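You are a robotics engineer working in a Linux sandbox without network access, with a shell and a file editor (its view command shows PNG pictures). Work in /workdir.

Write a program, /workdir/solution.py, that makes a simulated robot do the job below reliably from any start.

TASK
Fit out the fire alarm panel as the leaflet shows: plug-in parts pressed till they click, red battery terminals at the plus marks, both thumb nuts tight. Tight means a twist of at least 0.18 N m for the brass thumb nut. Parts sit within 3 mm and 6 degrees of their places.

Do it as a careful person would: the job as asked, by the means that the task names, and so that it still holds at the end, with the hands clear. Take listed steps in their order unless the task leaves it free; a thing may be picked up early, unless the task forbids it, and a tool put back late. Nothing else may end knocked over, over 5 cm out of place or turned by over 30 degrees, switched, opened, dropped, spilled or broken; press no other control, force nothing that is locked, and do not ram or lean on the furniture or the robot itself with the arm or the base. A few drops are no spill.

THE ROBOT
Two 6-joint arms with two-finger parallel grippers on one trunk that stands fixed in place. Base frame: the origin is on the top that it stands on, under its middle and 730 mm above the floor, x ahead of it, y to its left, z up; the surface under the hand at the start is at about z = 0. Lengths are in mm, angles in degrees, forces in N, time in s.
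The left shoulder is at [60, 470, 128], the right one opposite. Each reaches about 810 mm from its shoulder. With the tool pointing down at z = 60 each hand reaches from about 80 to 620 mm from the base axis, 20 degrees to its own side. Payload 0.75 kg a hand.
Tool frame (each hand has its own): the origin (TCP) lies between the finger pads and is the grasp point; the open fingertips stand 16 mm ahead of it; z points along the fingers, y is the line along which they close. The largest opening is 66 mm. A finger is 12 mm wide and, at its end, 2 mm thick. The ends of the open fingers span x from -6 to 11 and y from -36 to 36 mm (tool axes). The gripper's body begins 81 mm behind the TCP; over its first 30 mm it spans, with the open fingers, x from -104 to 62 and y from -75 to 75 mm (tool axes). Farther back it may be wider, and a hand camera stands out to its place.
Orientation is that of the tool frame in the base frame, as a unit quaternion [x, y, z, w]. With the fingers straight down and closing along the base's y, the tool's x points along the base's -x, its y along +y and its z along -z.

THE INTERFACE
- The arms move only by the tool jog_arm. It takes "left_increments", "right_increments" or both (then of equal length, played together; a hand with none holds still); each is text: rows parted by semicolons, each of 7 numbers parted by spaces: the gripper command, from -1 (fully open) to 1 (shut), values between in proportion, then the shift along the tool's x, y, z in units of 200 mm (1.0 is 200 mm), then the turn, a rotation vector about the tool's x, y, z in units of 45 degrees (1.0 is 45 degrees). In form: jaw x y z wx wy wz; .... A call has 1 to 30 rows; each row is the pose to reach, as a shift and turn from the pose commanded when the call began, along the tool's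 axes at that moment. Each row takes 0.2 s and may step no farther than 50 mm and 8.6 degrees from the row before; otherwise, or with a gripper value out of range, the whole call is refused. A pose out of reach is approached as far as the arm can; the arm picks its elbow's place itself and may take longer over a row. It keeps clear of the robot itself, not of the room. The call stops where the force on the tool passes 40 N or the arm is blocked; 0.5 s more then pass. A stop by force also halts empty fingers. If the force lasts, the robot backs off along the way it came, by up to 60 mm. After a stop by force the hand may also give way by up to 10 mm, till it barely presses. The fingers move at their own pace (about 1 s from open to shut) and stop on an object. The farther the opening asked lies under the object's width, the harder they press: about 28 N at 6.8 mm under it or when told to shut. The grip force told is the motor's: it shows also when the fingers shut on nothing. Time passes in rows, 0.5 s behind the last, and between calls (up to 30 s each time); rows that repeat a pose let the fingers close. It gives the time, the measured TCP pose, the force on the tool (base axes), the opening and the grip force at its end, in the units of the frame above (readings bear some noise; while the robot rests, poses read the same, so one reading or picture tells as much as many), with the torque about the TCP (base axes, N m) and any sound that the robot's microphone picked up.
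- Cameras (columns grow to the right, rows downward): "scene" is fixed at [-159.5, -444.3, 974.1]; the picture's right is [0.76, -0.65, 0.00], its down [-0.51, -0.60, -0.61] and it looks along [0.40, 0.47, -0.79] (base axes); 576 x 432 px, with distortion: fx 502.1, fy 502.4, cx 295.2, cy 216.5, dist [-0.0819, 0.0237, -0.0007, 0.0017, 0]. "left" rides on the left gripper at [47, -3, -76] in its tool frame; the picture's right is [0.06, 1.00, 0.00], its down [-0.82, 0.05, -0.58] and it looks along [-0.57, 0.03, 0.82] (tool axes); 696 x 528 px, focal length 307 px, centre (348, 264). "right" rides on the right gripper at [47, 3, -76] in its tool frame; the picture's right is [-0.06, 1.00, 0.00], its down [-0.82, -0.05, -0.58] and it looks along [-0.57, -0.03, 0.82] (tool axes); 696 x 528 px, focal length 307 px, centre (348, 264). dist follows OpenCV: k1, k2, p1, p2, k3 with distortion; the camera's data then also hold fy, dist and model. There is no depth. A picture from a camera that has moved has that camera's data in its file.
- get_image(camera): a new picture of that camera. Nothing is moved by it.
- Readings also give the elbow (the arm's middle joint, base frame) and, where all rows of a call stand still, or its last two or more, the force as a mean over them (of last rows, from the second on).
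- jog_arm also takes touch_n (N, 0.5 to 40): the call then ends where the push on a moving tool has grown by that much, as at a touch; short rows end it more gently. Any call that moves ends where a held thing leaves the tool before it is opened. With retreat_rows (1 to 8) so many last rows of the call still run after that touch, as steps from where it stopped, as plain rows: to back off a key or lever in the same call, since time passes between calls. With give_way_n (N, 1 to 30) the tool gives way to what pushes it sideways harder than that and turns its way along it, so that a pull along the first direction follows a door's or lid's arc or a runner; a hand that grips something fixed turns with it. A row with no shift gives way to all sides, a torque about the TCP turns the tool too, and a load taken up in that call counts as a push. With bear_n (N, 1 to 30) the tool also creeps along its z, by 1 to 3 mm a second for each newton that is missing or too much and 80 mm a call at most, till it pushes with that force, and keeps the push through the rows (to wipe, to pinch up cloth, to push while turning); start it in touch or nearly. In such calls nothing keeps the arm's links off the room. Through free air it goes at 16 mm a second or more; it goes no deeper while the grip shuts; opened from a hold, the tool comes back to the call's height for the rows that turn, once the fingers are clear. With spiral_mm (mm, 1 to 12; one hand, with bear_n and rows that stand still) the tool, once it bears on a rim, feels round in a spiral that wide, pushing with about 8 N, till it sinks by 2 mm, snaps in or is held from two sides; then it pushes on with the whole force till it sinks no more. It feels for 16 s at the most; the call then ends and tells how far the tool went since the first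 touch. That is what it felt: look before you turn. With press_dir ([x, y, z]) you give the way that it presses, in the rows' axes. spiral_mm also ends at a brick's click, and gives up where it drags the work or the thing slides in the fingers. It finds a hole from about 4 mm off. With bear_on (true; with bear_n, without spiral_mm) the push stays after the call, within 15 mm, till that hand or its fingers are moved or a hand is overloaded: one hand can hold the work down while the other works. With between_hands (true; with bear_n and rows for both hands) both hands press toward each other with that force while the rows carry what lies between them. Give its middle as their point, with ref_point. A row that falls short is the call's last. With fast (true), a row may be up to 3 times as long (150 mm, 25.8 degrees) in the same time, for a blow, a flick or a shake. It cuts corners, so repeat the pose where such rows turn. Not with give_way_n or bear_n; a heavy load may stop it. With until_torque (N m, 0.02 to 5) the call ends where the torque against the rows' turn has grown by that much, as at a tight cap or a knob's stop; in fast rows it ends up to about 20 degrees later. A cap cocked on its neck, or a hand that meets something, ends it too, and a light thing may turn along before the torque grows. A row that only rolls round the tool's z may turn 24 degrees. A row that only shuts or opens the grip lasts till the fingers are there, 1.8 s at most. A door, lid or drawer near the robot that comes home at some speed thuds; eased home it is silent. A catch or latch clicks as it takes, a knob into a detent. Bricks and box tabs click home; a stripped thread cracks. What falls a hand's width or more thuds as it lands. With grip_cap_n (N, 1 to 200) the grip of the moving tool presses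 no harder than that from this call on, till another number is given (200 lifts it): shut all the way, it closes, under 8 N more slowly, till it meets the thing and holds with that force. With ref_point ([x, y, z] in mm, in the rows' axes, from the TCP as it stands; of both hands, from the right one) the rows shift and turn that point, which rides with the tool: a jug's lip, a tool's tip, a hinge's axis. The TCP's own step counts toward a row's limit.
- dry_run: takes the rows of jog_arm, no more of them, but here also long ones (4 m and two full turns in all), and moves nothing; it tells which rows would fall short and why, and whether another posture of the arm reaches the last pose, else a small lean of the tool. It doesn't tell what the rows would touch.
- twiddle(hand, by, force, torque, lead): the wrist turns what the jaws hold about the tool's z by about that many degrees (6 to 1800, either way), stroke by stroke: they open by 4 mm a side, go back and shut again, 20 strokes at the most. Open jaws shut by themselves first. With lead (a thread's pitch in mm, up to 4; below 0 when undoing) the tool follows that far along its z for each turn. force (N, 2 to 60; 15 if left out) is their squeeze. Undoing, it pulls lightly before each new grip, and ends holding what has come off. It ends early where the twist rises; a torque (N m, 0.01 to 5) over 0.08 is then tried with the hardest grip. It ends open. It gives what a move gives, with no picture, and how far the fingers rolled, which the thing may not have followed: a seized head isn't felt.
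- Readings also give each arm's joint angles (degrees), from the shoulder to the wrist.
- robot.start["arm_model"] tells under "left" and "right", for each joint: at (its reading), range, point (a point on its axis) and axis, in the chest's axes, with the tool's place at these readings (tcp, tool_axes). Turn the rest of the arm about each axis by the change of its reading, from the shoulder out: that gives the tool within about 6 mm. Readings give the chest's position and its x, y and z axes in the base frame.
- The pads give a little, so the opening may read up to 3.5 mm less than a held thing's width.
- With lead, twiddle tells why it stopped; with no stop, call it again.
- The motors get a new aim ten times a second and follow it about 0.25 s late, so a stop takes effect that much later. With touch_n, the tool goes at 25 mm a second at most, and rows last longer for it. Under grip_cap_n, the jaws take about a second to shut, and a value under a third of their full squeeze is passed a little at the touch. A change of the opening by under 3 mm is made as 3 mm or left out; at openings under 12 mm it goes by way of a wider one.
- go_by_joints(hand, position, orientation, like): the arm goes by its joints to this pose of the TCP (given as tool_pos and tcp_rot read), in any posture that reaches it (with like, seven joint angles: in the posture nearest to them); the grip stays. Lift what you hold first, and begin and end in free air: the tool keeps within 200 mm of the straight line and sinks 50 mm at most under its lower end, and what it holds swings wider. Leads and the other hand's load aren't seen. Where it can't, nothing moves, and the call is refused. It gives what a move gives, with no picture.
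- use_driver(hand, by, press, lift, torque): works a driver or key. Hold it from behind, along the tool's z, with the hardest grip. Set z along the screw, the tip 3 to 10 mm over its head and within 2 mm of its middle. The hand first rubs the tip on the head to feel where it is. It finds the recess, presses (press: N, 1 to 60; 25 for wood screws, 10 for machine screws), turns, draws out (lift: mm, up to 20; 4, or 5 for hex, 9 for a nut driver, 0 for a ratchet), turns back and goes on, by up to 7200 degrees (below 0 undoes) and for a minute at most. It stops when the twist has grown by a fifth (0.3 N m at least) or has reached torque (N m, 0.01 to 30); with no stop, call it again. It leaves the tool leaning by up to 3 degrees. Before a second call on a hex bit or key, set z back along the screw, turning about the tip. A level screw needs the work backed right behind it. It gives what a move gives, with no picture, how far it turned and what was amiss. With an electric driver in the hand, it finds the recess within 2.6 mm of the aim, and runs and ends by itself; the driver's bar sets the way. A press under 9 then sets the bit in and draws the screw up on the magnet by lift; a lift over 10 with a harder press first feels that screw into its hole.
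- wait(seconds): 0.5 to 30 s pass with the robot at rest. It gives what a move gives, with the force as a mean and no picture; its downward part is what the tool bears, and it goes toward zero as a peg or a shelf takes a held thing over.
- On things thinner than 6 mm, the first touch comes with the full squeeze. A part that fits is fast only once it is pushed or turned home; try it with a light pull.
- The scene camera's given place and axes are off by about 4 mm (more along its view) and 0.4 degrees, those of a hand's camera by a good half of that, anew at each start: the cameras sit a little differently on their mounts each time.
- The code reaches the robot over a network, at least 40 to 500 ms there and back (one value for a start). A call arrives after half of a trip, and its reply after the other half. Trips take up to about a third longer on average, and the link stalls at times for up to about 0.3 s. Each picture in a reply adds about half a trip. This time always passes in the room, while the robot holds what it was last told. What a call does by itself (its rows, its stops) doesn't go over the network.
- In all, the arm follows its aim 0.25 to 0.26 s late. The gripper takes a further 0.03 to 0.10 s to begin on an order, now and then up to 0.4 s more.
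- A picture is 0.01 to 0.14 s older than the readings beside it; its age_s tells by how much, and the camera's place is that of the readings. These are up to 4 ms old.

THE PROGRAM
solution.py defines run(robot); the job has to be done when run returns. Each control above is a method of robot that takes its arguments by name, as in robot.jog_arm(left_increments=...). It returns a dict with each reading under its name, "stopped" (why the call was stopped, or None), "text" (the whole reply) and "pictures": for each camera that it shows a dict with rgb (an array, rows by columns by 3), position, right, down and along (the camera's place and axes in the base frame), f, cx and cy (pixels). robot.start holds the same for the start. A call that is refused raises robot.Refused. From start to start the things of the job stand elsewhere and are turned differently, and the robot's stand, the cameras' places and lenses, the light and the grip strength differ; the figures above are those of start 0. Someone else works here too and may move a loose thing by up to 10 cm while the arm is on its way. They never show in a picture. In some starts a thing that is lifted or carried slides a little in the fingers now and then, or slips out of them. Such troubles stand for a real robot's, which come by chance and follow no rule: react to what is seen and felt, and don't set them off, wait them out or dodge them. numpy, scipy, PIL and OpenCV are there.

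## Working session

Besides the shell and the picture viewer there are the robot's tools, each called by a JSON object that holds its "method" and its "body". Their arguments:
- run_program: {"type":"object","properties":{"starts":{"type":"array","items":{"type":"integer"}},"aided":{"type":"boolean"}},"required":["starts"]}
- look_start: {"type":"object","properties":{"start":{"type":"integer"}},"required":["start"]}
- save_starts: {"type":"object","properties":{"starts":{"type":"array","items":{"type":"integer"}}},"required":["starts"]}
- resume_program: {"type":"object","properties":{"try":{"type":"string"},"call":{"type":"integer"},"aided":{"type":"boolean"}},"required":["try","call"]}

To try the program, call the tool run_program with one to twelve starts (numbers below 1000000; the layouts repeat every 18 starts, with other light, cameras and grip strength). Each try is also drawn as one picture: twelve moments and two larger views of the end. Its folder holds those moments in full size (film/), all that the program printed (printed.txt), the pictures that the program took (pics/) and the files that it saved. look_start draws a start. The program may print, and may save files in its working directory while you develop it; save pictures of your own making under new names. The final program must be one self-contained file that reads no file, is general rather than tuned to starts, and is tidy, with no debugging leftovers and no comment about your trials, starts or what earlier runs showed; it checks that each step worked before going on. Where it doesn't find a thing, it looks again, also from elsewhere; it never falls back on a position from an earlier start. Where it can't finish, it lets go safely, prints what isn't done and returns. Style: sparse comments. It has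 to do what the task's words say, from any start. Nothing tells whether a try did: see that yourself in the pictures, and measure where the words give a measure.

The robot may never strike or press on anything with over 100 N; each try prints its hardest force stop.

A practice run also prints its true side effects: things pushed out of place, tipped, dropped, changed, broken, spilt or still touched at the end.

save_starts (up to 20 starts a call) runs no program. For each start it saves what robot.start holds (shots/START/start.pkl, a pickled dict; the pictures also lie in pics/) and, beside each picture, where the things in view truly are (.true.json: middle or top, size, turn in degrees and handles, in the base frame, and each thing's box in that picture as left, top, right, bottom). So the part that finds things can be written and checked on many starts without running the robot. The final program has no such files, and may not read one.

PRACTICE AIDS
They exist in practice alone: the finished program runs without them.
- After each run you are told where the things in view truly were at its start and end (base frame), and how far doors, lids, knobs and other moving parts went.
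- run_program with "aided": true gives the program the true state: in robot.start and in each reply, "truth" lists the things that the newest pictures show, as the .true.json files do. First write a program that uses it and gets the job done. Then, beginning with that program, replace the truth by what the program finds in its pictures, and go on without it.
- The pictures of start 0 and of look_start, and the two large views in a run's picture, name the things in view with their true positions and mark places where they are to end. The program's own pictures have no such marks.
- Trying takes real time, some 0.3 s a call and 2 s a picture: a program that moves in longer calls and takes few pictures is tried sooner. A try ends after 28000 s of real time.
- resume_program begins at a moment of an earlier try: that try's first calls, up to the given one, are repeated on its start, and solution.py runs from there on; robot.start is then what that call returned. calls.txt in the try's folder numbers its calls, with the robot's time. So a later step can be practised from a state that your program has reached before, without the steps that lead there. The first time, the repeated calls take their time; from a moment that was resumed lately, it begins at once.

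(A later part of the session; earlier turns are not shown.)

```bash
cd /workdir; ls; wc -l src/*.py
```

```text
__pycache__
dev
old
pics
runs
shots
solution.py
src
start0
   130 src/00_geometry.py
   138 src/10_things.py
   230 src/20_edges.py
   157 src/25_detect.py
    63 src/27_held.py
   358 src/30_arm.py
   150 src/40_world.py
   242 src/50_plan.py
   124 src/60_setup.py
   104 src/65_nut.py
   333 src/70_job.py
  2029 total
```

```bash
cd /workdir; cat src/70_job.py
```

```text
# ---------------------------------------------------------------- the job

# How far above its place a part meets what guides it, if that is no socket.
GUIDES = {BATTERY: BLOCK_TOP - FLOOR_TOP, BAR: STUD_TOP - FLOOR_TOP - BATTERY_TOP,
          NUT: STUD_TOP - FLOOR_TOP - BATTERY_TOP - BAR_THICKNESS}


def snap(j): DBG.setdefault('snaps', []).append(dict(time=DBG['time'], q=[a.q for a in j.arms], things=[(KINDS.index(t.kind), t.pose, t.fitted) for t in j.world.things], held=j.held))  # DBG
class Job(Bench):
    def __init__(self, robot):
        super().__init__(robot)
        self.world, self.lost, self.held = None, None, None
        self.failed, self.nuts = [], []

    def travel(self, arm, goal, opening=None, load=None):
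        """Moves through free air; the other arm gets out of the way first."""
        other = self.arms[1 - self.arms.index(arm)]
        if size(offset(other.tool(), other.rest_pose())[:3]) > 25:
            self.travel(other, other.rest_pose(), 66)
        box = load and Thing(load.kind, inv(arm.tool()) @ load.pose).box()
        path = Sweep(arm, self.world.space(arm, load), max(arm.gap, opening or 0), box, 5).way(goal)
        arm.opening = arm.opening if opening is None else opening
        arm.follow(path)

    def survey(self, done, near=None):
        """Looks the table over, most thoroughly near that place, till done() holds."""
        (x0, y0), (x1, y1) = WORK_AREA
        cells = np.array(list(itertools.product(np.arange(x0 + 70, x1 - 40, 35.0), np.arange(y0 + 25, y1 - 25, 35.0), [10.0])))
        cells = cells[Space(self.world.fixed).clearance(cells) > 8]
        wish = np.ones(len(cells)) if near is None else 0.1 + 10 * np.exp(-((cells - near) ** 2).sum(1) / 110 ** 2)
        while self.unread and not done():
            self.world.take_in(self.unread[0])
            wish[self.covers(self.unread.pop(0), cells)] *= 0.15
        stands = []
        for arm in self.arms if not done() else ():
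            sweep, view = Sweep(arm, self.world.space(arm), 66, extra=10), self.blanks[arm]
            for x, y, yaw in itertools.product((170, 290, 410, 500), range(-100, 521, 120), range(-135, 181, 45)):
                T = arm.base @ pointing((x, -arm.sign * y, 170), yaw, -15)
                if arm.margin(T) > 3 and sweep.room(arm.aim(T)) > 1.3:
                    view.camera = T @ view.mount
                    stands.append((arm, T, self.covers(view, cells)))
        for _ in range(24):
            if done():
                break
            gains = [wish[seen].sum() / (1 + size(arm.aim(T) - arm.q) / 400) for arm, T, seen in stands]
            arm, T, seen = stands.pop(int(np.argmax(gains)))
            log('survey', arm.side, T[:3, 3], '%.1f' % max(gains), [k.name for k in self.world.missing()])  # DBG
            try:
                self.travel(arm, T, 66)
            except Trouble as trouble:
                print(trouble)
                continue
            self.world.take_in(arm.look())
            wish[seen] *= 0.15

    def forget(self, thing, place):
        """The part has to be looked for again, first near that place."""
        self.world.things = [other for other in self.world.things if other is not thing]
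        self.lost = place * [1, 1, 0]

    def covers(self, view, cells):
        around = cells[:, None] + np.c_[circle(0, 0, 44, 4), np.zeros(4)]
        close = np.linalg.norm(cells - view.eye, axis=1) < 360
        return close & view.shows(around).all(1) & view.sees(cells, self.world.backdrop)

    def take(self, thing, plan):
        arm, world, before = plan.arm, self.world, thing.pose
        self.travel(arm, before @ plan.grip @ shift(z=-BACK_OFF), plan.opening)
        view = arm.look()
        seen = recognise(view, thing, world.solids(thing))
        log('   hover', view.index, seen and '%.2f' % seen.quality, seen and offset(seen.pose, before))  # DBG
        moved = not seen or size(seen.centre - thing.centre) > 7 or size(offset(seen.pose, before)[3:]) > 45
        if seen:
            thing.lay(seen.pose)
        else:
            self.forget(thing, thing.centre)
        world.take_in(view, thing)
        if moved:
            raise Trouble('the %s is not where it was' % thing.kind.name)
        goal = seen.pose @ plan.grip
        if Sweep(arm, world.space(arm, thing), plan.opening).room(arm.aim(goal)) < 0.3:
            raise Trouble('there is no room for the fingers at the %s' % thing.kind.name)
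        miss = arm.settle(goal, 1.5, 2, by=[goal @ shift(z=-16)])
        log('   at grip', miss, arm.force)  # DBG
        if size(miss[:3] * [1, 1, 0.6]) > 4:
            raise Trouble('the hand does not get to the %s' % thing.kind.name)
        arm.set_jaws(0, grip_cap_n=FULL_GRIP)
        log('   gap', arm.gap, plan.width)  # DBG
        if not -5 < arm.gap - plan.width < 3:
            arm.set_jaws(plan.opening)
            raise Trouble('the %s was not gripped well' % thing.kind.name)
        self.held = self.gripped(inv(arm.tool()) @ seen.pose, plan)
        arm.slide(shift(z=LIFT) @ arm.tool())

    @staticmethod
    def gripped(before, plan):
        """The fingers centre a part and square it up; the rest stays as it was."""
        change = offset(before @ plan.grip, np.eye(4)) * [1, 0, 1, 0, 1, 0]
        return nudge(np.eye(4), change) @ inv(plan.grip)

    def bring(self, thing, plan, height):
        thing.pose = plan.arm.tool() @ self.held
        self.travel(plan.arm, shift(z=height) @ plan.goal @ inv(self.held), load=thing)

    def see_grip(self, view, thing, plan):
        """Measures how the part sits between the fingers."""
        if view.gap < plan.width - 5:
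            raise Trouble('the %s has left the fingers' % thing.kind.name)
        held, sure = in_fingers(view, thing.kind, self.held)
        log('   in hand', view.index, '%.2f' % sure, offset(held, self.held), '%.2f' % DBG['held'][0])  # DBG
        DBG['pics'][view.index].update(held=(KINDS.index(thing.kind), held), guess=self.held)  # DBG
        if sure > (0.3 if thing.kind is COVER else 0.45):
            self.held = held

    def put_down(self, thing, plan):
        arm = plan.arm
        self.bring(thing, plan, LIFT)
        self.see_grip(arm.look(), thing, plan)
        miss = arm.settle(shift(z=4) @ plan.goal @ inv(self.held), 2.5, 2)
        if size(miss[:3]) > 9:
            raise Trouble('the %s does not get down to the table' % thing.kind.name)
        down, depth = arm.fine(arm.aimed)[1], np.clip(4.8 - miss[2], 1, 9)
        arm.steer([(arm.aimed + z * down, arm.slack, 0) for z in np.linspace(0, depth, int(depth / 1.6) + 2)[1:]])
        log('   put', offset(arm.tool() @ self.held, plan.goal), arm.force)  # DBG
        arm.ease()
        thing.lay(plan.goal)
        arm.let_go(plan.opening)

    def line_up(self, thing, plan):
        """Where the place is for this arm, by a picture that shows the held part over it."""
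        view = plan.arm.look()
        self.see_grip(view, thing, plan)
        view.free &= ~view.covered(Thing(thing.kind, view.tool @ self.held).solids(), 4)
        model = Model(self.world.panel + [s for other in self.world.things if other.fitted for s in other.solids()])
        fit = self.sight_panel(view, model, 0.54)
        return fit.pose @ plan.goal if fit else plan.goal

    def misfit(self, arm, seat):
        return offset(arm.tool() @ self.held, seat)

    def enter(self, arm, kind, seat):
        """Sets the part into its guide; where it catches on the rim, the hand feels for the way in."""
        guide, drop = GUIDES.get(kind, SOCKET_DEPTH), 1.8 if kind is NUT else 3.2
        arm.settle(shift(z=guide + 3) @ seat @ inv(self.held), 0.8, 2)
        log('   above', self.misfit(arm, seat), arm.force)  # DBG
        arm.bear(5, [STILL] * int(5 + guide / 2))
        log('   bears', self.misfit(arm, seat), arm.force, 'SNAP' * arm.clicked)  # DBG
        if self.misfit(arm, seat)[2] > guide - drop and not arm.clicked:
            arm.bear(5, [STILL] * 3, spiral_mm=2)
            log('   SPIRAL', self.misfit(arm, seat), arm.force, 'SNAP' * arm.clicked)  # DBG
        return arm.clicked or self.misfit(arm, seat)[2] < guide + (3 if kind is NUT else -1.8)

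    def press_home(self, arm, seat):
        for force in (11, 15, 19, 23, 27, 30, 33):
            heard = arm.clicked
            arm.push(max(force, 15 * heard))
            log('   press', force, self.misfit(arm, seat), arm.force, 'SNAP' * arm.clicked)  # DBG
            if heard:
                break
        return arm.clicked

    def set_home(self, thing, plan, seat):
        """For a part that only stands in its place."""
        arm = plan.arm
        for force in (7, 9):
            arm.push(force)
            log('   press', force, self.misfit(arm, seat), arm.force, 'SNAP' * arm.clicked)  # DBG
        arm.ease()
        miss = self.misfit(arm, self.line_up(thing, plan))
        log('   SET', thing.kind.name, miss, self.misfit(arm, seat))  # DBG
        return miss[2] < 3.5 and size(miss[3:]) < 4

    def make_fast(self, thing, plan, seat):
        if thing.kind in (BATTERY, BAR):
            return self.set_home(thing, plan, seat)
        if thing.kind is not NUT:
            return self.press_home(plan.arm, seat)
        plan.arm.ease()
        nut = Nut(thing, plan, shift(*self.misfit(plan.arm, seat)[:2] / 2) @ seat)
        if nut.start():
            self.nuts.append(nut)
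        return nut in self.nuts

    def install(self, thing, plan):
        arm, kind = plan.arm, thing.kind
        high = 13 + (BLOCK_TOP + FUSE['brown'].extent[2] - BOARD_TOP if kind is COVER else GUIDES.get(kind, SOCKET_DEPTH))
        self.bring(thing, plan, high)
        for _ in range(4):
            seat = self.line_up(thing, plan)
            goal = seat @ inv(self.held)
            room = Sweep(arm, self.world.space(arm, thing), plan.width).room(arm.aim(shift(z=1.5) @ plan.goal @ inv(self.held)))
            if arm.margin(goal) < -4 or size(offset(arm.reachable(goal), goal)) > 2.5 or room < 0.4:
                log('   sits', arm.margin(goal), offset(arm.reachable(goal), goal), room)  # DBG
                raise Trouble('the %s sits badly in the fingers' % kind.name)
            if self.enter(arm, kind, seat) and self.make_fast(thing, plan, seat):
                break
            log('   AGAIN', kind.name)  # DBG
            arm.ease()
            arm.slide(shift(z=high - self.misfit(arm, seat)[2]) @ arm.tool())
            arm.follow([arm.aim(arm.reachable(shift(z=high) @ goal))])
        else:
            raise Trouble('the %s does not go into its place' % kind.name)
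        thing.pose, thing.fitted = plan.goal, True
        if kind is not NUT:
            arm.ease()
            arm.let_go(plan.width + (6 if kind.foot else 9))

    def recover(self, thing, plan, before):
        """Frees the hand after a mishap; a part that it still holds goes back to where it was."""
        arm = plan.arm
        if arm.clicked:
            thing.pose, thing.fitted = plan.goal, True
        for _ in range(4):
            try:
                if arm.holds(plan.width) and not thing.fitted:
                    arm.ease()
                    arm.slide(shift(z=LIFT) @ arm.tool())
                    return self.put_down(thing, plan._replace(goal=before))
                if arm.opening == 0 and not thing.fitted:
                    self.forget(thing, arm.tool()[:3, 3])
                    log('LOST', thing.kind.name, arm.tool()[:3, 3], arm.force)  # DBG
                elif arm.opening == 0:
                    arm.set_jaws(plan.width + 6)
                if arm.tool()[2, 3] < STUD_TOP + 40:
                    arm.slide(arm.tool() @ shift(z=-BACK_OFF))
                arm.opening = plan.opening
                return None
            except Trouble as trouble:
                log('TROUBLE in recover', trouble)  # DBG
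        raise Trouble('the %s hand does not get free' % arm.side)

    def choose(self, kind, seat):
        """The next part to move and the plan for it: one of this kind, or else a neighbour that is in its way."""
        world = self.world
        things = sorted(world.loose(kind), key=lambda thing: size(thing.centre - seat[:3, 3]) - 500 * (thing.up == UPRIGHT))
        for care, thing in itertools.product((1, 0.6), things):
            plan = Planner(world, thing, seat, self.failed, care).plan()
            if plan:
                return thing, plan
        place = things[0].centre
        for other in sorted(world.loose(), key=lambda other: size(other.centre - place)):
            if other.kind is not kind and size(other.centre - place) < 75 + other.kind.extent[0] / 2:
                plan = Planner(world, other, dict(SEATS)[other.kind], self.failed, 0.8).clear_away(place)
                if plan:
                    return other, plan
        return things[0], None

    def fit(self, kind, seat):
        for _ in range(14):
            if not self.world.loose(kind) or self.lost is not None:
                self.survey(lambda: kind not in self.world.missing(), self.lost)
                self.lost = None
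            if not self.world.loose(kind):
                raise Trouble('the %s was not found' % kind.name)
            snap(self)  # DBG
            thing, plan = self.choose(kind, seat)
            if not plan:
                print('No hand can take the %s as it seems to lie; looking again.' % kind.name)
                self.forget(thing, thing.centre)
                continue
            before, plan.arm.clicked = thing.pose, False
            log('PLAN', thing.kind.name, plan.arm.side, 'cost %.1f' % plan.cost, plan.width, plan.opening, thing.centre, thing.up, '->', plan.goal[:3, 3], plan.final, plan.arm.aim(thing.pose @ plan.grip).round(), plan.arm.aim(plan.goal @ plan.grip).round())  # DBG
            try:
                self.take(thing, plan)
                (self.install if plan.final else self.put_down)(thing, plan)
            except Trouble as trouble:
                log('TROUBLE', trouble); snap(self)  # DBG
                print('Trying again because %s.' % trouble)
                self.failed.append((plan.arm, before @ plan.grip))
                self.recover(thing, plan, before)
            if thing.fitted:
                return self.run_down(self.nuts[-1]) if kind is NUT else None
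        raise Trouble('the %s could not be fitted' % kind.name)

    def run_down(self, nut):
        """The first nut stops just short of the bar, or it would lever the bar's other end off its stud."""
        arm, turns = nut.plan.arm, FREE_TURNS if len(self.nuts) < len(STUDS) else 2 * FREE_TURNS
        for _ in range(3):
            nut.run(turns)
            self.held = inv(arm.tool()) @ shift(z=1) @ nut.seat
            height = self.misfit(arm, self.line_up(nut.thing, nut.plan))[2]
            log('   NUTSEEN', height, nut.turns)  # DBG
            if height < 3:
                return nut.let_go()
            turns = nut.turns + (height - 2) / PITCH
        raise Trouble('the thumb nut does not go down its stud')

    def tighten(self):
        """Tightens the nuts in turn, till one is found still tight after the other's turn."""
        for visit in range(8):
            nut = self.nuts[visit % len(self.nuts)]
            self.travel(nut.plan.arm, nut.grip(-100) @ shift(z=-BACK_OFF), nut.opening)
            turned = nut.tighten()
            nut.let_go()
            if visit >= len(self.nuts) and turned < 30:
                return
        raise Trouble('the thumb nuts do not stay tight')

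    def begin(self):
        views = self.calibrate()
        self.unread, self.blanks = views, {view.arm: copy.copy(view) for view in views}
        self.world = World(self.arms, find_leaflet(views))
        self.survey(lambda: not self.world.missing())
        self.unread = []

    def stand_clear(self):
        """Sets down whatever is still held, and takes both hands away."""
        for arm in sorted(self.arms, key=lambda arm: arm.tool()[2, 3]) if self.world else ():
            for _ in range(3):
                try:
                    if arm.holds(11):
                        arm.bear(3, [STILL] * 25)
                        arm.let_go(arm.gap + 10)
                    if size(offset(arm.tool(), arm.rest_pose())[:3]) > 25:
                        self.travel(arm, arm.rest_pose(), 66)
                    break
                except Trouble as trouble:
                    print(trouble)


def run(robot):
    job = Job(robot)
    steps = [('find the panel and its parts', job.begin)]
    steps += [('fit the ' + kind.name, functools.partial(job.fit, kind, seat)) for kind, seat in SEATS]
    steps += [('tighten the thumb nuts', job.tighten)]
    try:
        while steps:
            steps[0][1]()
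            steps.pop(0)
        print('The panel is fitted out.')
    except Trouble as trouble:
        print('Stopped because %s. Not done: %s.' % (trouble, '; '.join(name for name, _ in steps)))
    job.stand_clear()
```

```bash
cd /workdir; cat src/00_geometry.py src/10_things.py src/27_held.py
```

```text
"""Fits out the fire alarm panel. Lengths in mm, angles in degrees, poses as 4x4 matrices."""
import collections
import copy
import functools
import itertools
import os, pickle  # DBG

import cv2
import numpy as np
from scipy.spatial.transform import Rotation

np.set_printoptions(suppress=True, linewidth=200, precision=2)  # DBG
DBG = dict(file=None, pics=[], time=0.0, calls=0)  # DBG
def log(*a):  # DBG
    if DBG['file']: print('%.0f/%d' % (DBG['time'], DBG['calls']), *a, file=DBG['file'], flush=True)  # DBG


class Trouble(Exception):
    """A step went wrong and has to be tried again."""


# ---------------------------------------------------------------- geometry

def pose(axes=np.eye(3), place=(0, 0, 0)):
    T = np.eye(4)
    T[:3, :3], T[:3, 3] = axes, place
    return T


def shift(x=0.0, y=0.0, z=0.0):
    return pose(place=(x, y, z))


def turn(axis, angle):
    i, j = {'x': (1, 2), 'y': (2, 0), 'z': (0, 1)}[axis]
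    T = np.eye(4)
    T[i, i] = T[j, j] = np.cos(np.radians(angle))
    T[j, i] = np.sin(np.radians(angle))
    T[i, j] = -T[j, i]
    return T


def inv(T):
    return pose(T[:3, :3].T, -T[:3, :3].T @ T[:3, 3])


def carry(T, points):
    return np.asarray(points, float) @ T[:3, :3].T + T[:3, 3]


def nudge(T, twist):
    """Shifts a pose and turns it about its own origin, both in the outer axes."""
    return pose(Rotation.from_rotvec(twist[3:], degrees=True).as_matrix() @ T[:3, :3], T[:3, 3] + twist[:3])


def offset(A, B):
    """The twist that nudges B into A."""
    return np.r_[A[:3, 3] - B[:3, 3], Rotation.from_matrix(A[:3, :3] @ B[:3, :3].T).as_rotvec(degrees=True)]


def size(v):
    return float(np.linalg.norm(v))


def unit(v):
    return v / (np.linalg.norm(v, axis=-1, keepdims=True) + 1e-12)


def heading(v):
    return float(np.degrees(np.arctan2(v[1], v[0])))


def wrap(angle, period=360):
    return (angle + period / 2) % period - period / 2


DOWN = turn('y', 180)


def pointing(place, yaw=0.0, lean=0.0):
    """A tool pose, fingers down; the camera faces along yaw, and lean swings the fingers that way."""
    return shift(*place) @ turn('z', yaw) @ turn('y', -lean) @ DOWN


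def rectangle(x, y, a, b):
    return np.array([x, y]) + np.array([[-a, -b], [a, -b], [a, b], [-a, b]]) / 2


def circle(x, y, diameter, sides=16):
    a = np.arange(sides) * 2 * np.pi / sides
    return np.array([x, y]) + np.c_[np.cos(a), np.sin(a)] * diameter / 2


class Solid:
    """A convex body between two rings of corners."""

    def __init__(self, low, high, colour):
        self.low, self.high, self.colour = low, high, colour
        self.corners = np.r_[low, high]
        cap = np.cross(high[1] - high[0], high[2] - high[1])
        normals = unit(np.r_[np.cross(np.roll(low, -1, 0) - low, high - low), [cap, cap]])
        anchors = np.r_[low, high[:1], low[:1]]
        self.normals = normals * np.sign(((anchors - self.corners.mean(0)) * normals).sum(1))[:, None]
        self.levels = (self.normals * anchors).sum(1)
        self.edges = np.stack([np.r_[high, low, low], np.r_[np.roll(high, -1, 0), np.roll(low, -1, 0), high]], 1)

    def moved(self, T):
        return Solid(carry(T, self.low), carry(T, self.high), self.colour)

    def depth(self, points):
        """How far points lie inside (negative outside)."""
        return (self.levels - points @ self.normals.T).min(-1)


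def prism(outline, z0, z1, colour=(0, 0, 0)):
    ones = np.ones(len(outline))
    return Solid(np.c_[outline, z0 * ones], np.c_[outline, z1 * ones], colour)


def frame(x, y, a, b, wall, z0, z1, colour):
    sides = [rectangle(x + s * (a + wall) / 2, y, wall, b + 2 * wall) for s in (-1, 1)]
    sides += [rectangle(x, y + s * (b + wall) / 2, a, wall) for s in (-1, 1)]
    return [prism(side, z0, z1, colour) for side in sides]


def ring(x, y, inner, outer, z0, z1, colour, sides=12):
    a, b = circle(x, y, inner, sides), circle(x, y, outer, sides)
    return [prism(np.array([a[i - 1], b[i - 1], b[i], a[i]]), z0, z1, colour) for i in range(sides)]


# ---------------------------------------------------------------- the panel and the hand
# The work frame is the panel's: origin on the table under its middle, x toward the plus marks, z up.

TABLE = np.array([130.0, 130.0, 130.0])
BLACK, CLEAR = (30, 30, 30), (108, 115, 122)
FLOOR_TOP, BOARD_TOP, BLOCK_TOP, RIM_TOP, STUD_TOP = 4.1, 9.8, 15.3, 21.8, 74.0
SOCKET_DEPTH, FOOT, BATTERY_TOP, BAR_THICKNESS = 5.5, 6.25, 52.0, 9.7
ZONES = {'blue': (12, (50, 82, 149)), 'green': (52, (52, 121, 66)),
         'yellow': (92, (187, 147, 42)), 'red': (132, (159, 50, 47))}
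FUSES = {'brown': (74, (106, 68, 49)), 'orange': (102, (187, 92, 40)), 'purple': (130, (92, 58, 134))}
RELAYS, BAYS, STUDS = (28, -13), (-80, -125), (-50, -155)


def panel_solids():
    solids = [prism(rectangle(0, 0, 194, 324), 0, FLOOR_TOP, (150, 145, 130)),
              prism(rectangle(0, 60, 179.6, 187.8), FLOOR_TOP, BOARD_TOP, (45, 90, 55)),
              prism(rectangle(-58, 102, 32.8, 78.6), BOARD_TOP, BLOCK_TOP, (52, 48, 50))]
    solids += frame(0, 0, 193.8, 323.8, 3.1, 0, RIM_TOP, (175, 170, 155))
    solids += ring(12, -20, 14.5, 21.7, BOARD_TOP, BLOCK_TOP, (180, 180, 175))
    for y, colour in ZONES.values():
        solids += frame(55, y, 43.7, 15.7, 2.4, BOARD_TOP, BLOCK_TOP, colour)
        solids += frame(-2, y, 12.7, 18.7, 2.3, BOARD_TOP, BLOCK_TOP, BLACK)
    for y, colour in FUSES.values():
        solids += frame(-58, y, 20.6, 10.6, 2.4, BLOCK_TOP, BLOCK_TOP + SOCKET_DEPTH, colour)
    for y in RELAYS:
        solids += frame(-58, y, 25.7, 18.7, 2.3, BOARD_TOP, BLOCK_TOP, BLACK)
    for y in BAYS:
        solids += frame(0, y, 98.6, 25.7, 2.8, FLOOR_TOP, BLOCK_TOP, BLACK)
        solids += [prism(rectangle(x, y, 17.7, 17.7), FLOOR_TOP, FLOOR_TOP + 0.1, colour)
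                   for x, colour in ((68, (150, 40, 35)), (-68, (40, 40, 40)))]
    return solids


class Kind:
    """A sort of loose part. Its own frame: origin in the middle of its underside, x along it, z up."""

    def __init__(self, name, extent, solids, count=1, light=(0.55, 1.25), sheen=75, tolerance=5, foot=0.0):
        self.name, self.extent, self.count, self.light, self.sheen = name, np.array(extent, float), count, light, sheen
        self.solids, self.foot, self.round = solids, foot, extent[0] == extent[1]
        self.centre, self.tolerance = np.array([0, 0, extent[2] / 2]), tolerance

    def alike(self, T):
        """The poses that look the same as this one."""
        return [T @ turn('z', a) for a in range(0, 360, 30 if self.round else 360 if self is BATTERY else 180)]

    def resting(self, up):
        """Its pose on the table at the origin when its own direction `up` points upward."""
        R = {(0, 0, 1): np.eye(4), (0, 0, -1): turn('x', 180), (0, 1, 0): turn('x', 90), (0, -1, 0): turn('x', -90),
             (1, 0, 0): turn('y', -90), (-1, 0, 0): turn('y', 90)}[up]
        return shift(z=abs(self.extent @ up) / 2) @ R @ shift(*-self.centre)


def plug_in(name, a, b, h, colour, count=1, dots=(), **look):
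    """Edges are rounded off, so a part looks a little smaller than it is."""
    if a == b:
        body, foot = circle(0, 0, a - 0.4, 20), circle(0, 0, 13.8, 20)
    else:
        body, foot = rectangle(0, 0, a - 0.3, b - 0.5), rectangle(0, 0, a - 3.4, b - 3.1)
    solids = [prism(body, FOOT, h - 0.3, colour), prism(foot, 0.1, FOOT, (40, 40, 40))]
    solids += [prism(circle(x, 0, 6.4, 12), h - 0.3, h - 0.1, shade) for x, shade in dots]
    return Kind(name, (a, b, h), solids, count, foot=FOOT, **look)


PLUG = plug_in('terminal plug', 21, 15, 21, (72, 143, 87), 4, [(x, (135, 135, 138)) for x in (-5, 5)])
FUSE = {name: plug_in(name + ' fuse', 23, 12, 21, colour) for name, (_, colour) in FUSES.items()}
BUZZER = plug_in('buzzer', 22, 22, 26, (42, 42, 42), 1, [(0, (170, 138, 58))], light=(0.4, 1.7), sheen=5)
RELAY = plug_in('relay', 28, 21, 36, (177, 175, 169), 2, light=(0.8, 1.45), sheen=5, tolerance=9)
MODULE = {name: plug_in(name + ' zone module', 46, 18, 40, colour) for name, (_, colour) in ZONES.items()}
COVER = Kind('fuse cover', (84, 38, 31), [prism(rectangle(0, 0, 83.5, 37.5), 0, 30.5, CLEAR)])
BATTERY = Kind('battery', (97, 24, BATTERY_TOP),
               [prism(rectangle(0, 0, 96.4, 23.6), 0, BATTERY_TOP, (82, 82, 86))]
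               + [prism(rectangle(x, 0, 16.3, 18), BATTERY_TOP, BATTERY_TOP + 0.2, colour)
                  for x, colour in ((37, (160, 52, 49)), (-37, (45, 45, 45)))], 2, (0.7, 1.35), 5)
BAR = Kind('clamp bar', (123, 18, BAR_THICKNESS),
           [prism(rectangle(0, 0, 122.4, 17.8), 0, 9.5, (156, 54, 51))]
           + [prism(circle(x, 0, 7.2, 12), -0.05, 9.55, (75, 30, 28)) for x in (-52.5, 52.5)])
NUT = Kind('thumb nut', (26, 26, 18),
           [prism(circle(0, 0, 26.2, 20), 4.5, 17.7, (140, 110, 33)), prism(circle(0, 0, 6.6, 12), 0, 17.75, (40, 30, 15))],
           2, (0.5, 2.2), tolerance=8)
KINDS = [PLUG, *FUSE.values(), *MODULE.values(), NUT, BAR, RELAY, BATTERY, BUZZER, COVER]

UPRIGHT = (0, 0, 1)

# The job in the leaflet's order: a kind and its place.
SEATS = ([(PLUG, shift(-2, y, BOARD_TOP) @ turn('z', 90)) for y, _ in ZONES.values()]
         + [(FUSE[name], shift(-58, y, BLOCK_TOP)) for name, (y, _) in FUSES.items()]
         + [(BUZZER, shift(12, -20, BOARD_TOP))]
         + [(RELAY, shift(-58, y, BOARD_TOP)) for y in RELAYS[::-1]]
         + [(MODULE[name], shift(55, y, BOARD_TOP)) for name, (y, _) in ZONES.items()]
         + [(COVER, shift(-58, 102, BOARD_TOP) @ turn('z', 90))]
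         + [(BATTERY, shift(0, y, FLOOR_TOP)) for y in BAYS]
         + [(BAR, shift(0, np.mean(STUDS), FLOOR_TOP + BATTERY_TOP) @ turn('z', 90))]
         + [(NUT, shift(0, y, FLOOR_TOP + BATTERY_TOP + BAR_THICKNESS)) for y in STUDS])


class Thing:
    def __init__(self, kind, T, quality=1.0, distance=1e3):
        self.kind, self.pose, self.quality, self.distance = kind, T, quality, distance
        self.fitted, self.misses = False, 0

    @property
    def centre(self):
        return carry(self.pose, self.kind.centre)

    @property
    def up(self):
        axis = int(np.abs(self.pose[2, :3]).argmax())
        return tuple(int(np.sign(self.pose[2, axis])) * (i == axis) for i in range(3))

    def lay(self, T):
        """Takes the pose on the table that is nearest to this one."""
        self.pose = T
        rest = self.kind.resting(self.up)
        self.pose = shift(*self.centre[:2]) @ turn('z', heading((T @ inv(rest))[:3, 0])) @ rest
        return self

    def solids(self):
        return [solid.moved(self.pose) for solid in self.kind.solids]

    def box(self):
        half = self.kind.extent / 2
        return self.pose @ shift(*self.kind.centre), half, half[0] * self.kind.round


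# A finger's cross-sections along the tool's z: z, x from, x to, inner face, outer face.
FINGER = [(16, -2.8, 7.4, 0.2, 1.9), (-14, -13.7, 12.6, 3.3, 16.9), (-33, -27, 24, 5, 24), (-52, -26, 24, 7, 25)]
TIP = np.array([2.3, 0.0, 16.0])


def finger_solids(gap, pieces=3):
    solids = []
    for side in (-1, 1):
        rings = [np.array([[x, side * (gap / 2 + y), z] for x, y in ((x0, y0), (x1, y0), (x1, y1), (x0, y1))], float)
                 for z, x0, x1, y0, y1 in FINGER]
        solids += [Solid(rings[i], rings[i + 1], BLACK) for i in range(pieces)]
    return solids


def any_edge(points, steps, sides):
    return np.ones(len(points), bool), np.zeros(len(points), bool)


def by_outline(view, kind, expected, pivot, axis, angles, slides, spread, scenery=None):
    """Turns and slides a part in the pivot's frame till it lies on edges; returns its pose and how sure that is.

    Close to the hand a part is in its shadow, so edges of either sign count.
    """
    points, normals, _, _ = Model(kind.solids).marks(view, expected, 4, scenery)
    if len(points) < 20:
        return expected, 0.0
    soft = cv2.GaussianBlur(np.sqrt(view.image + 10), (0, 0), 1.1)
    slopes = np.concatenate([cv2.Sobel(soft, -1, 1, 0), cv2.Sobel(soft, -1, 0, 1)], 2)
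    local, slides, found = carry(inv(pivot) @ expected, points), np.array(list(itertools.product(*slides))), []
    weights = 1 / ((normals @ normals.T) ** 4).sum(1)
    for angle in angles:
        places = carry(pivot, carry(turn(axis, angle), local) + slides[:, None])
        cell = np.clip(np.round(view.project(places)).astype(int), 0, [view.width - 1, view.height - 1])
        slope = slopes[cell[..., 1], cell[..., 0]]
        across = np.linalg.norm(slope[..., :3] * normals[:, :1] + slope[..., 3:] * normals[:, 1:], axis=2)
        along = np.linalg.norm(slope[..., :3] * normals[:, 1:] - slope[..., 3:] * normals[:, :1], axis=2)
        scores = np.clip((across - along) / 1.2, 0, 1) @ weights / weights.sum()
        scores -= 0.08 * np.minimum(np.hypot(np.linalg.norm(slides / [3, 3, 5], axis=1), angle / 6), 1.5)
        found.append((scores.max(), angle, slides[scores.argmax()]))
    score, angle, slide = max(found, key=lambda item: item[0])
    start = shift(*slide) @ turn(axis, angle) @ inv(pivot) @ expected
    axes = np.kron(np.eye(2), pivot[:3, :3])
    fit = Fit(Model([solid.moved(start) for solid in kind.solids]), view, pivot, axes @ np.diag(np.square(spread)) @ axes.T,
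              (3, 2, 2), 3, scenery, any_edge)
    DBG['held'] = (score, angle, slide, fit.share)  # DBG
    return fit.pose @ start, fit.share * score


def in_fingers(view, kind, expected):
    """How a part sits in the hand, and how sure that is."""
    T, sure = by_outline(view, kind, view.tool @ expected, view.tool @ shift(*(TIP - [0, 0, 6])), 'y', np.arange(-21, 22, 3),
                         (np.arange(-8, 8.1, 0.5), (-0.6, 0, 0.6), np.arange(-9, 9.1, 0.75)), (1.5, 0.4, 1.5, 0.5, 1.5, 0.5))
    return inv(view.tool) @ T, sure


def confirm(view, kind, expected, solids, slack=11):
    """A part close under the hand, if it stands about as expected, or None."""
    centre, run = carry(expected, kind.centre), np.arange(-slack, slack + 0.1, 0.65)
    scenery = view.scenery(solids, *view.box(corners_of(Thing(kind, expected).box()), 60))
    angles = [0] if kind.round and abs(expected[2, 2]) > 0.9 else np.arange(-4, 5) * min(3, 150 / kind.extent[0])
    T, sure = max((by_outline(view, kind, shift(z=z) @ expected, shift(*centre), 'z', angles, (run, run, [0]),
                              (1.5, 1.5, 1, 0.4, 0.4, 2), scenery) for z in ((0, 3.2) if kind is COVER else (0,))),
                  key=lambda found: found[1])
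    right = Patch(view, kind, carry(T, kind.centre), 1, solids, shade=0.5).judge(T)[1]
    DBG['conf'] = (sure, 1, right, T)  # DBG
    if sure * (right + 0.3) > 0.16 if kind is COVER else min(sure, right) > 0.52 or sure > 0.85 and right > 0.25:
        return Thing(kind, T, sure * max(right, 0.55), size(centre - view.eye))
    return None


def recognise(view, thing, solids):
    """The part close under the hand, as expected or turned end for end, or None."""
    about = shift(*thing.centre)
    rivals = [about @ turn('z', 180) @ inv(about) @ thing.pose] if thing.up[2] == 0 or thing.kind is BATTERY else \
        [thing.pose @ shift(z=thing.kind.extent[2]) @ turn('x', 180)] if thing.kind.foot or thing.kind is NUT else []
    seen, *others = (confirm(view, thing.kind, T, solids) for T in (thing.pose, *rivals))
    return next((other for other in others if other and (not seen or other.quality > 1.1 * seen.quality)), seen)
```

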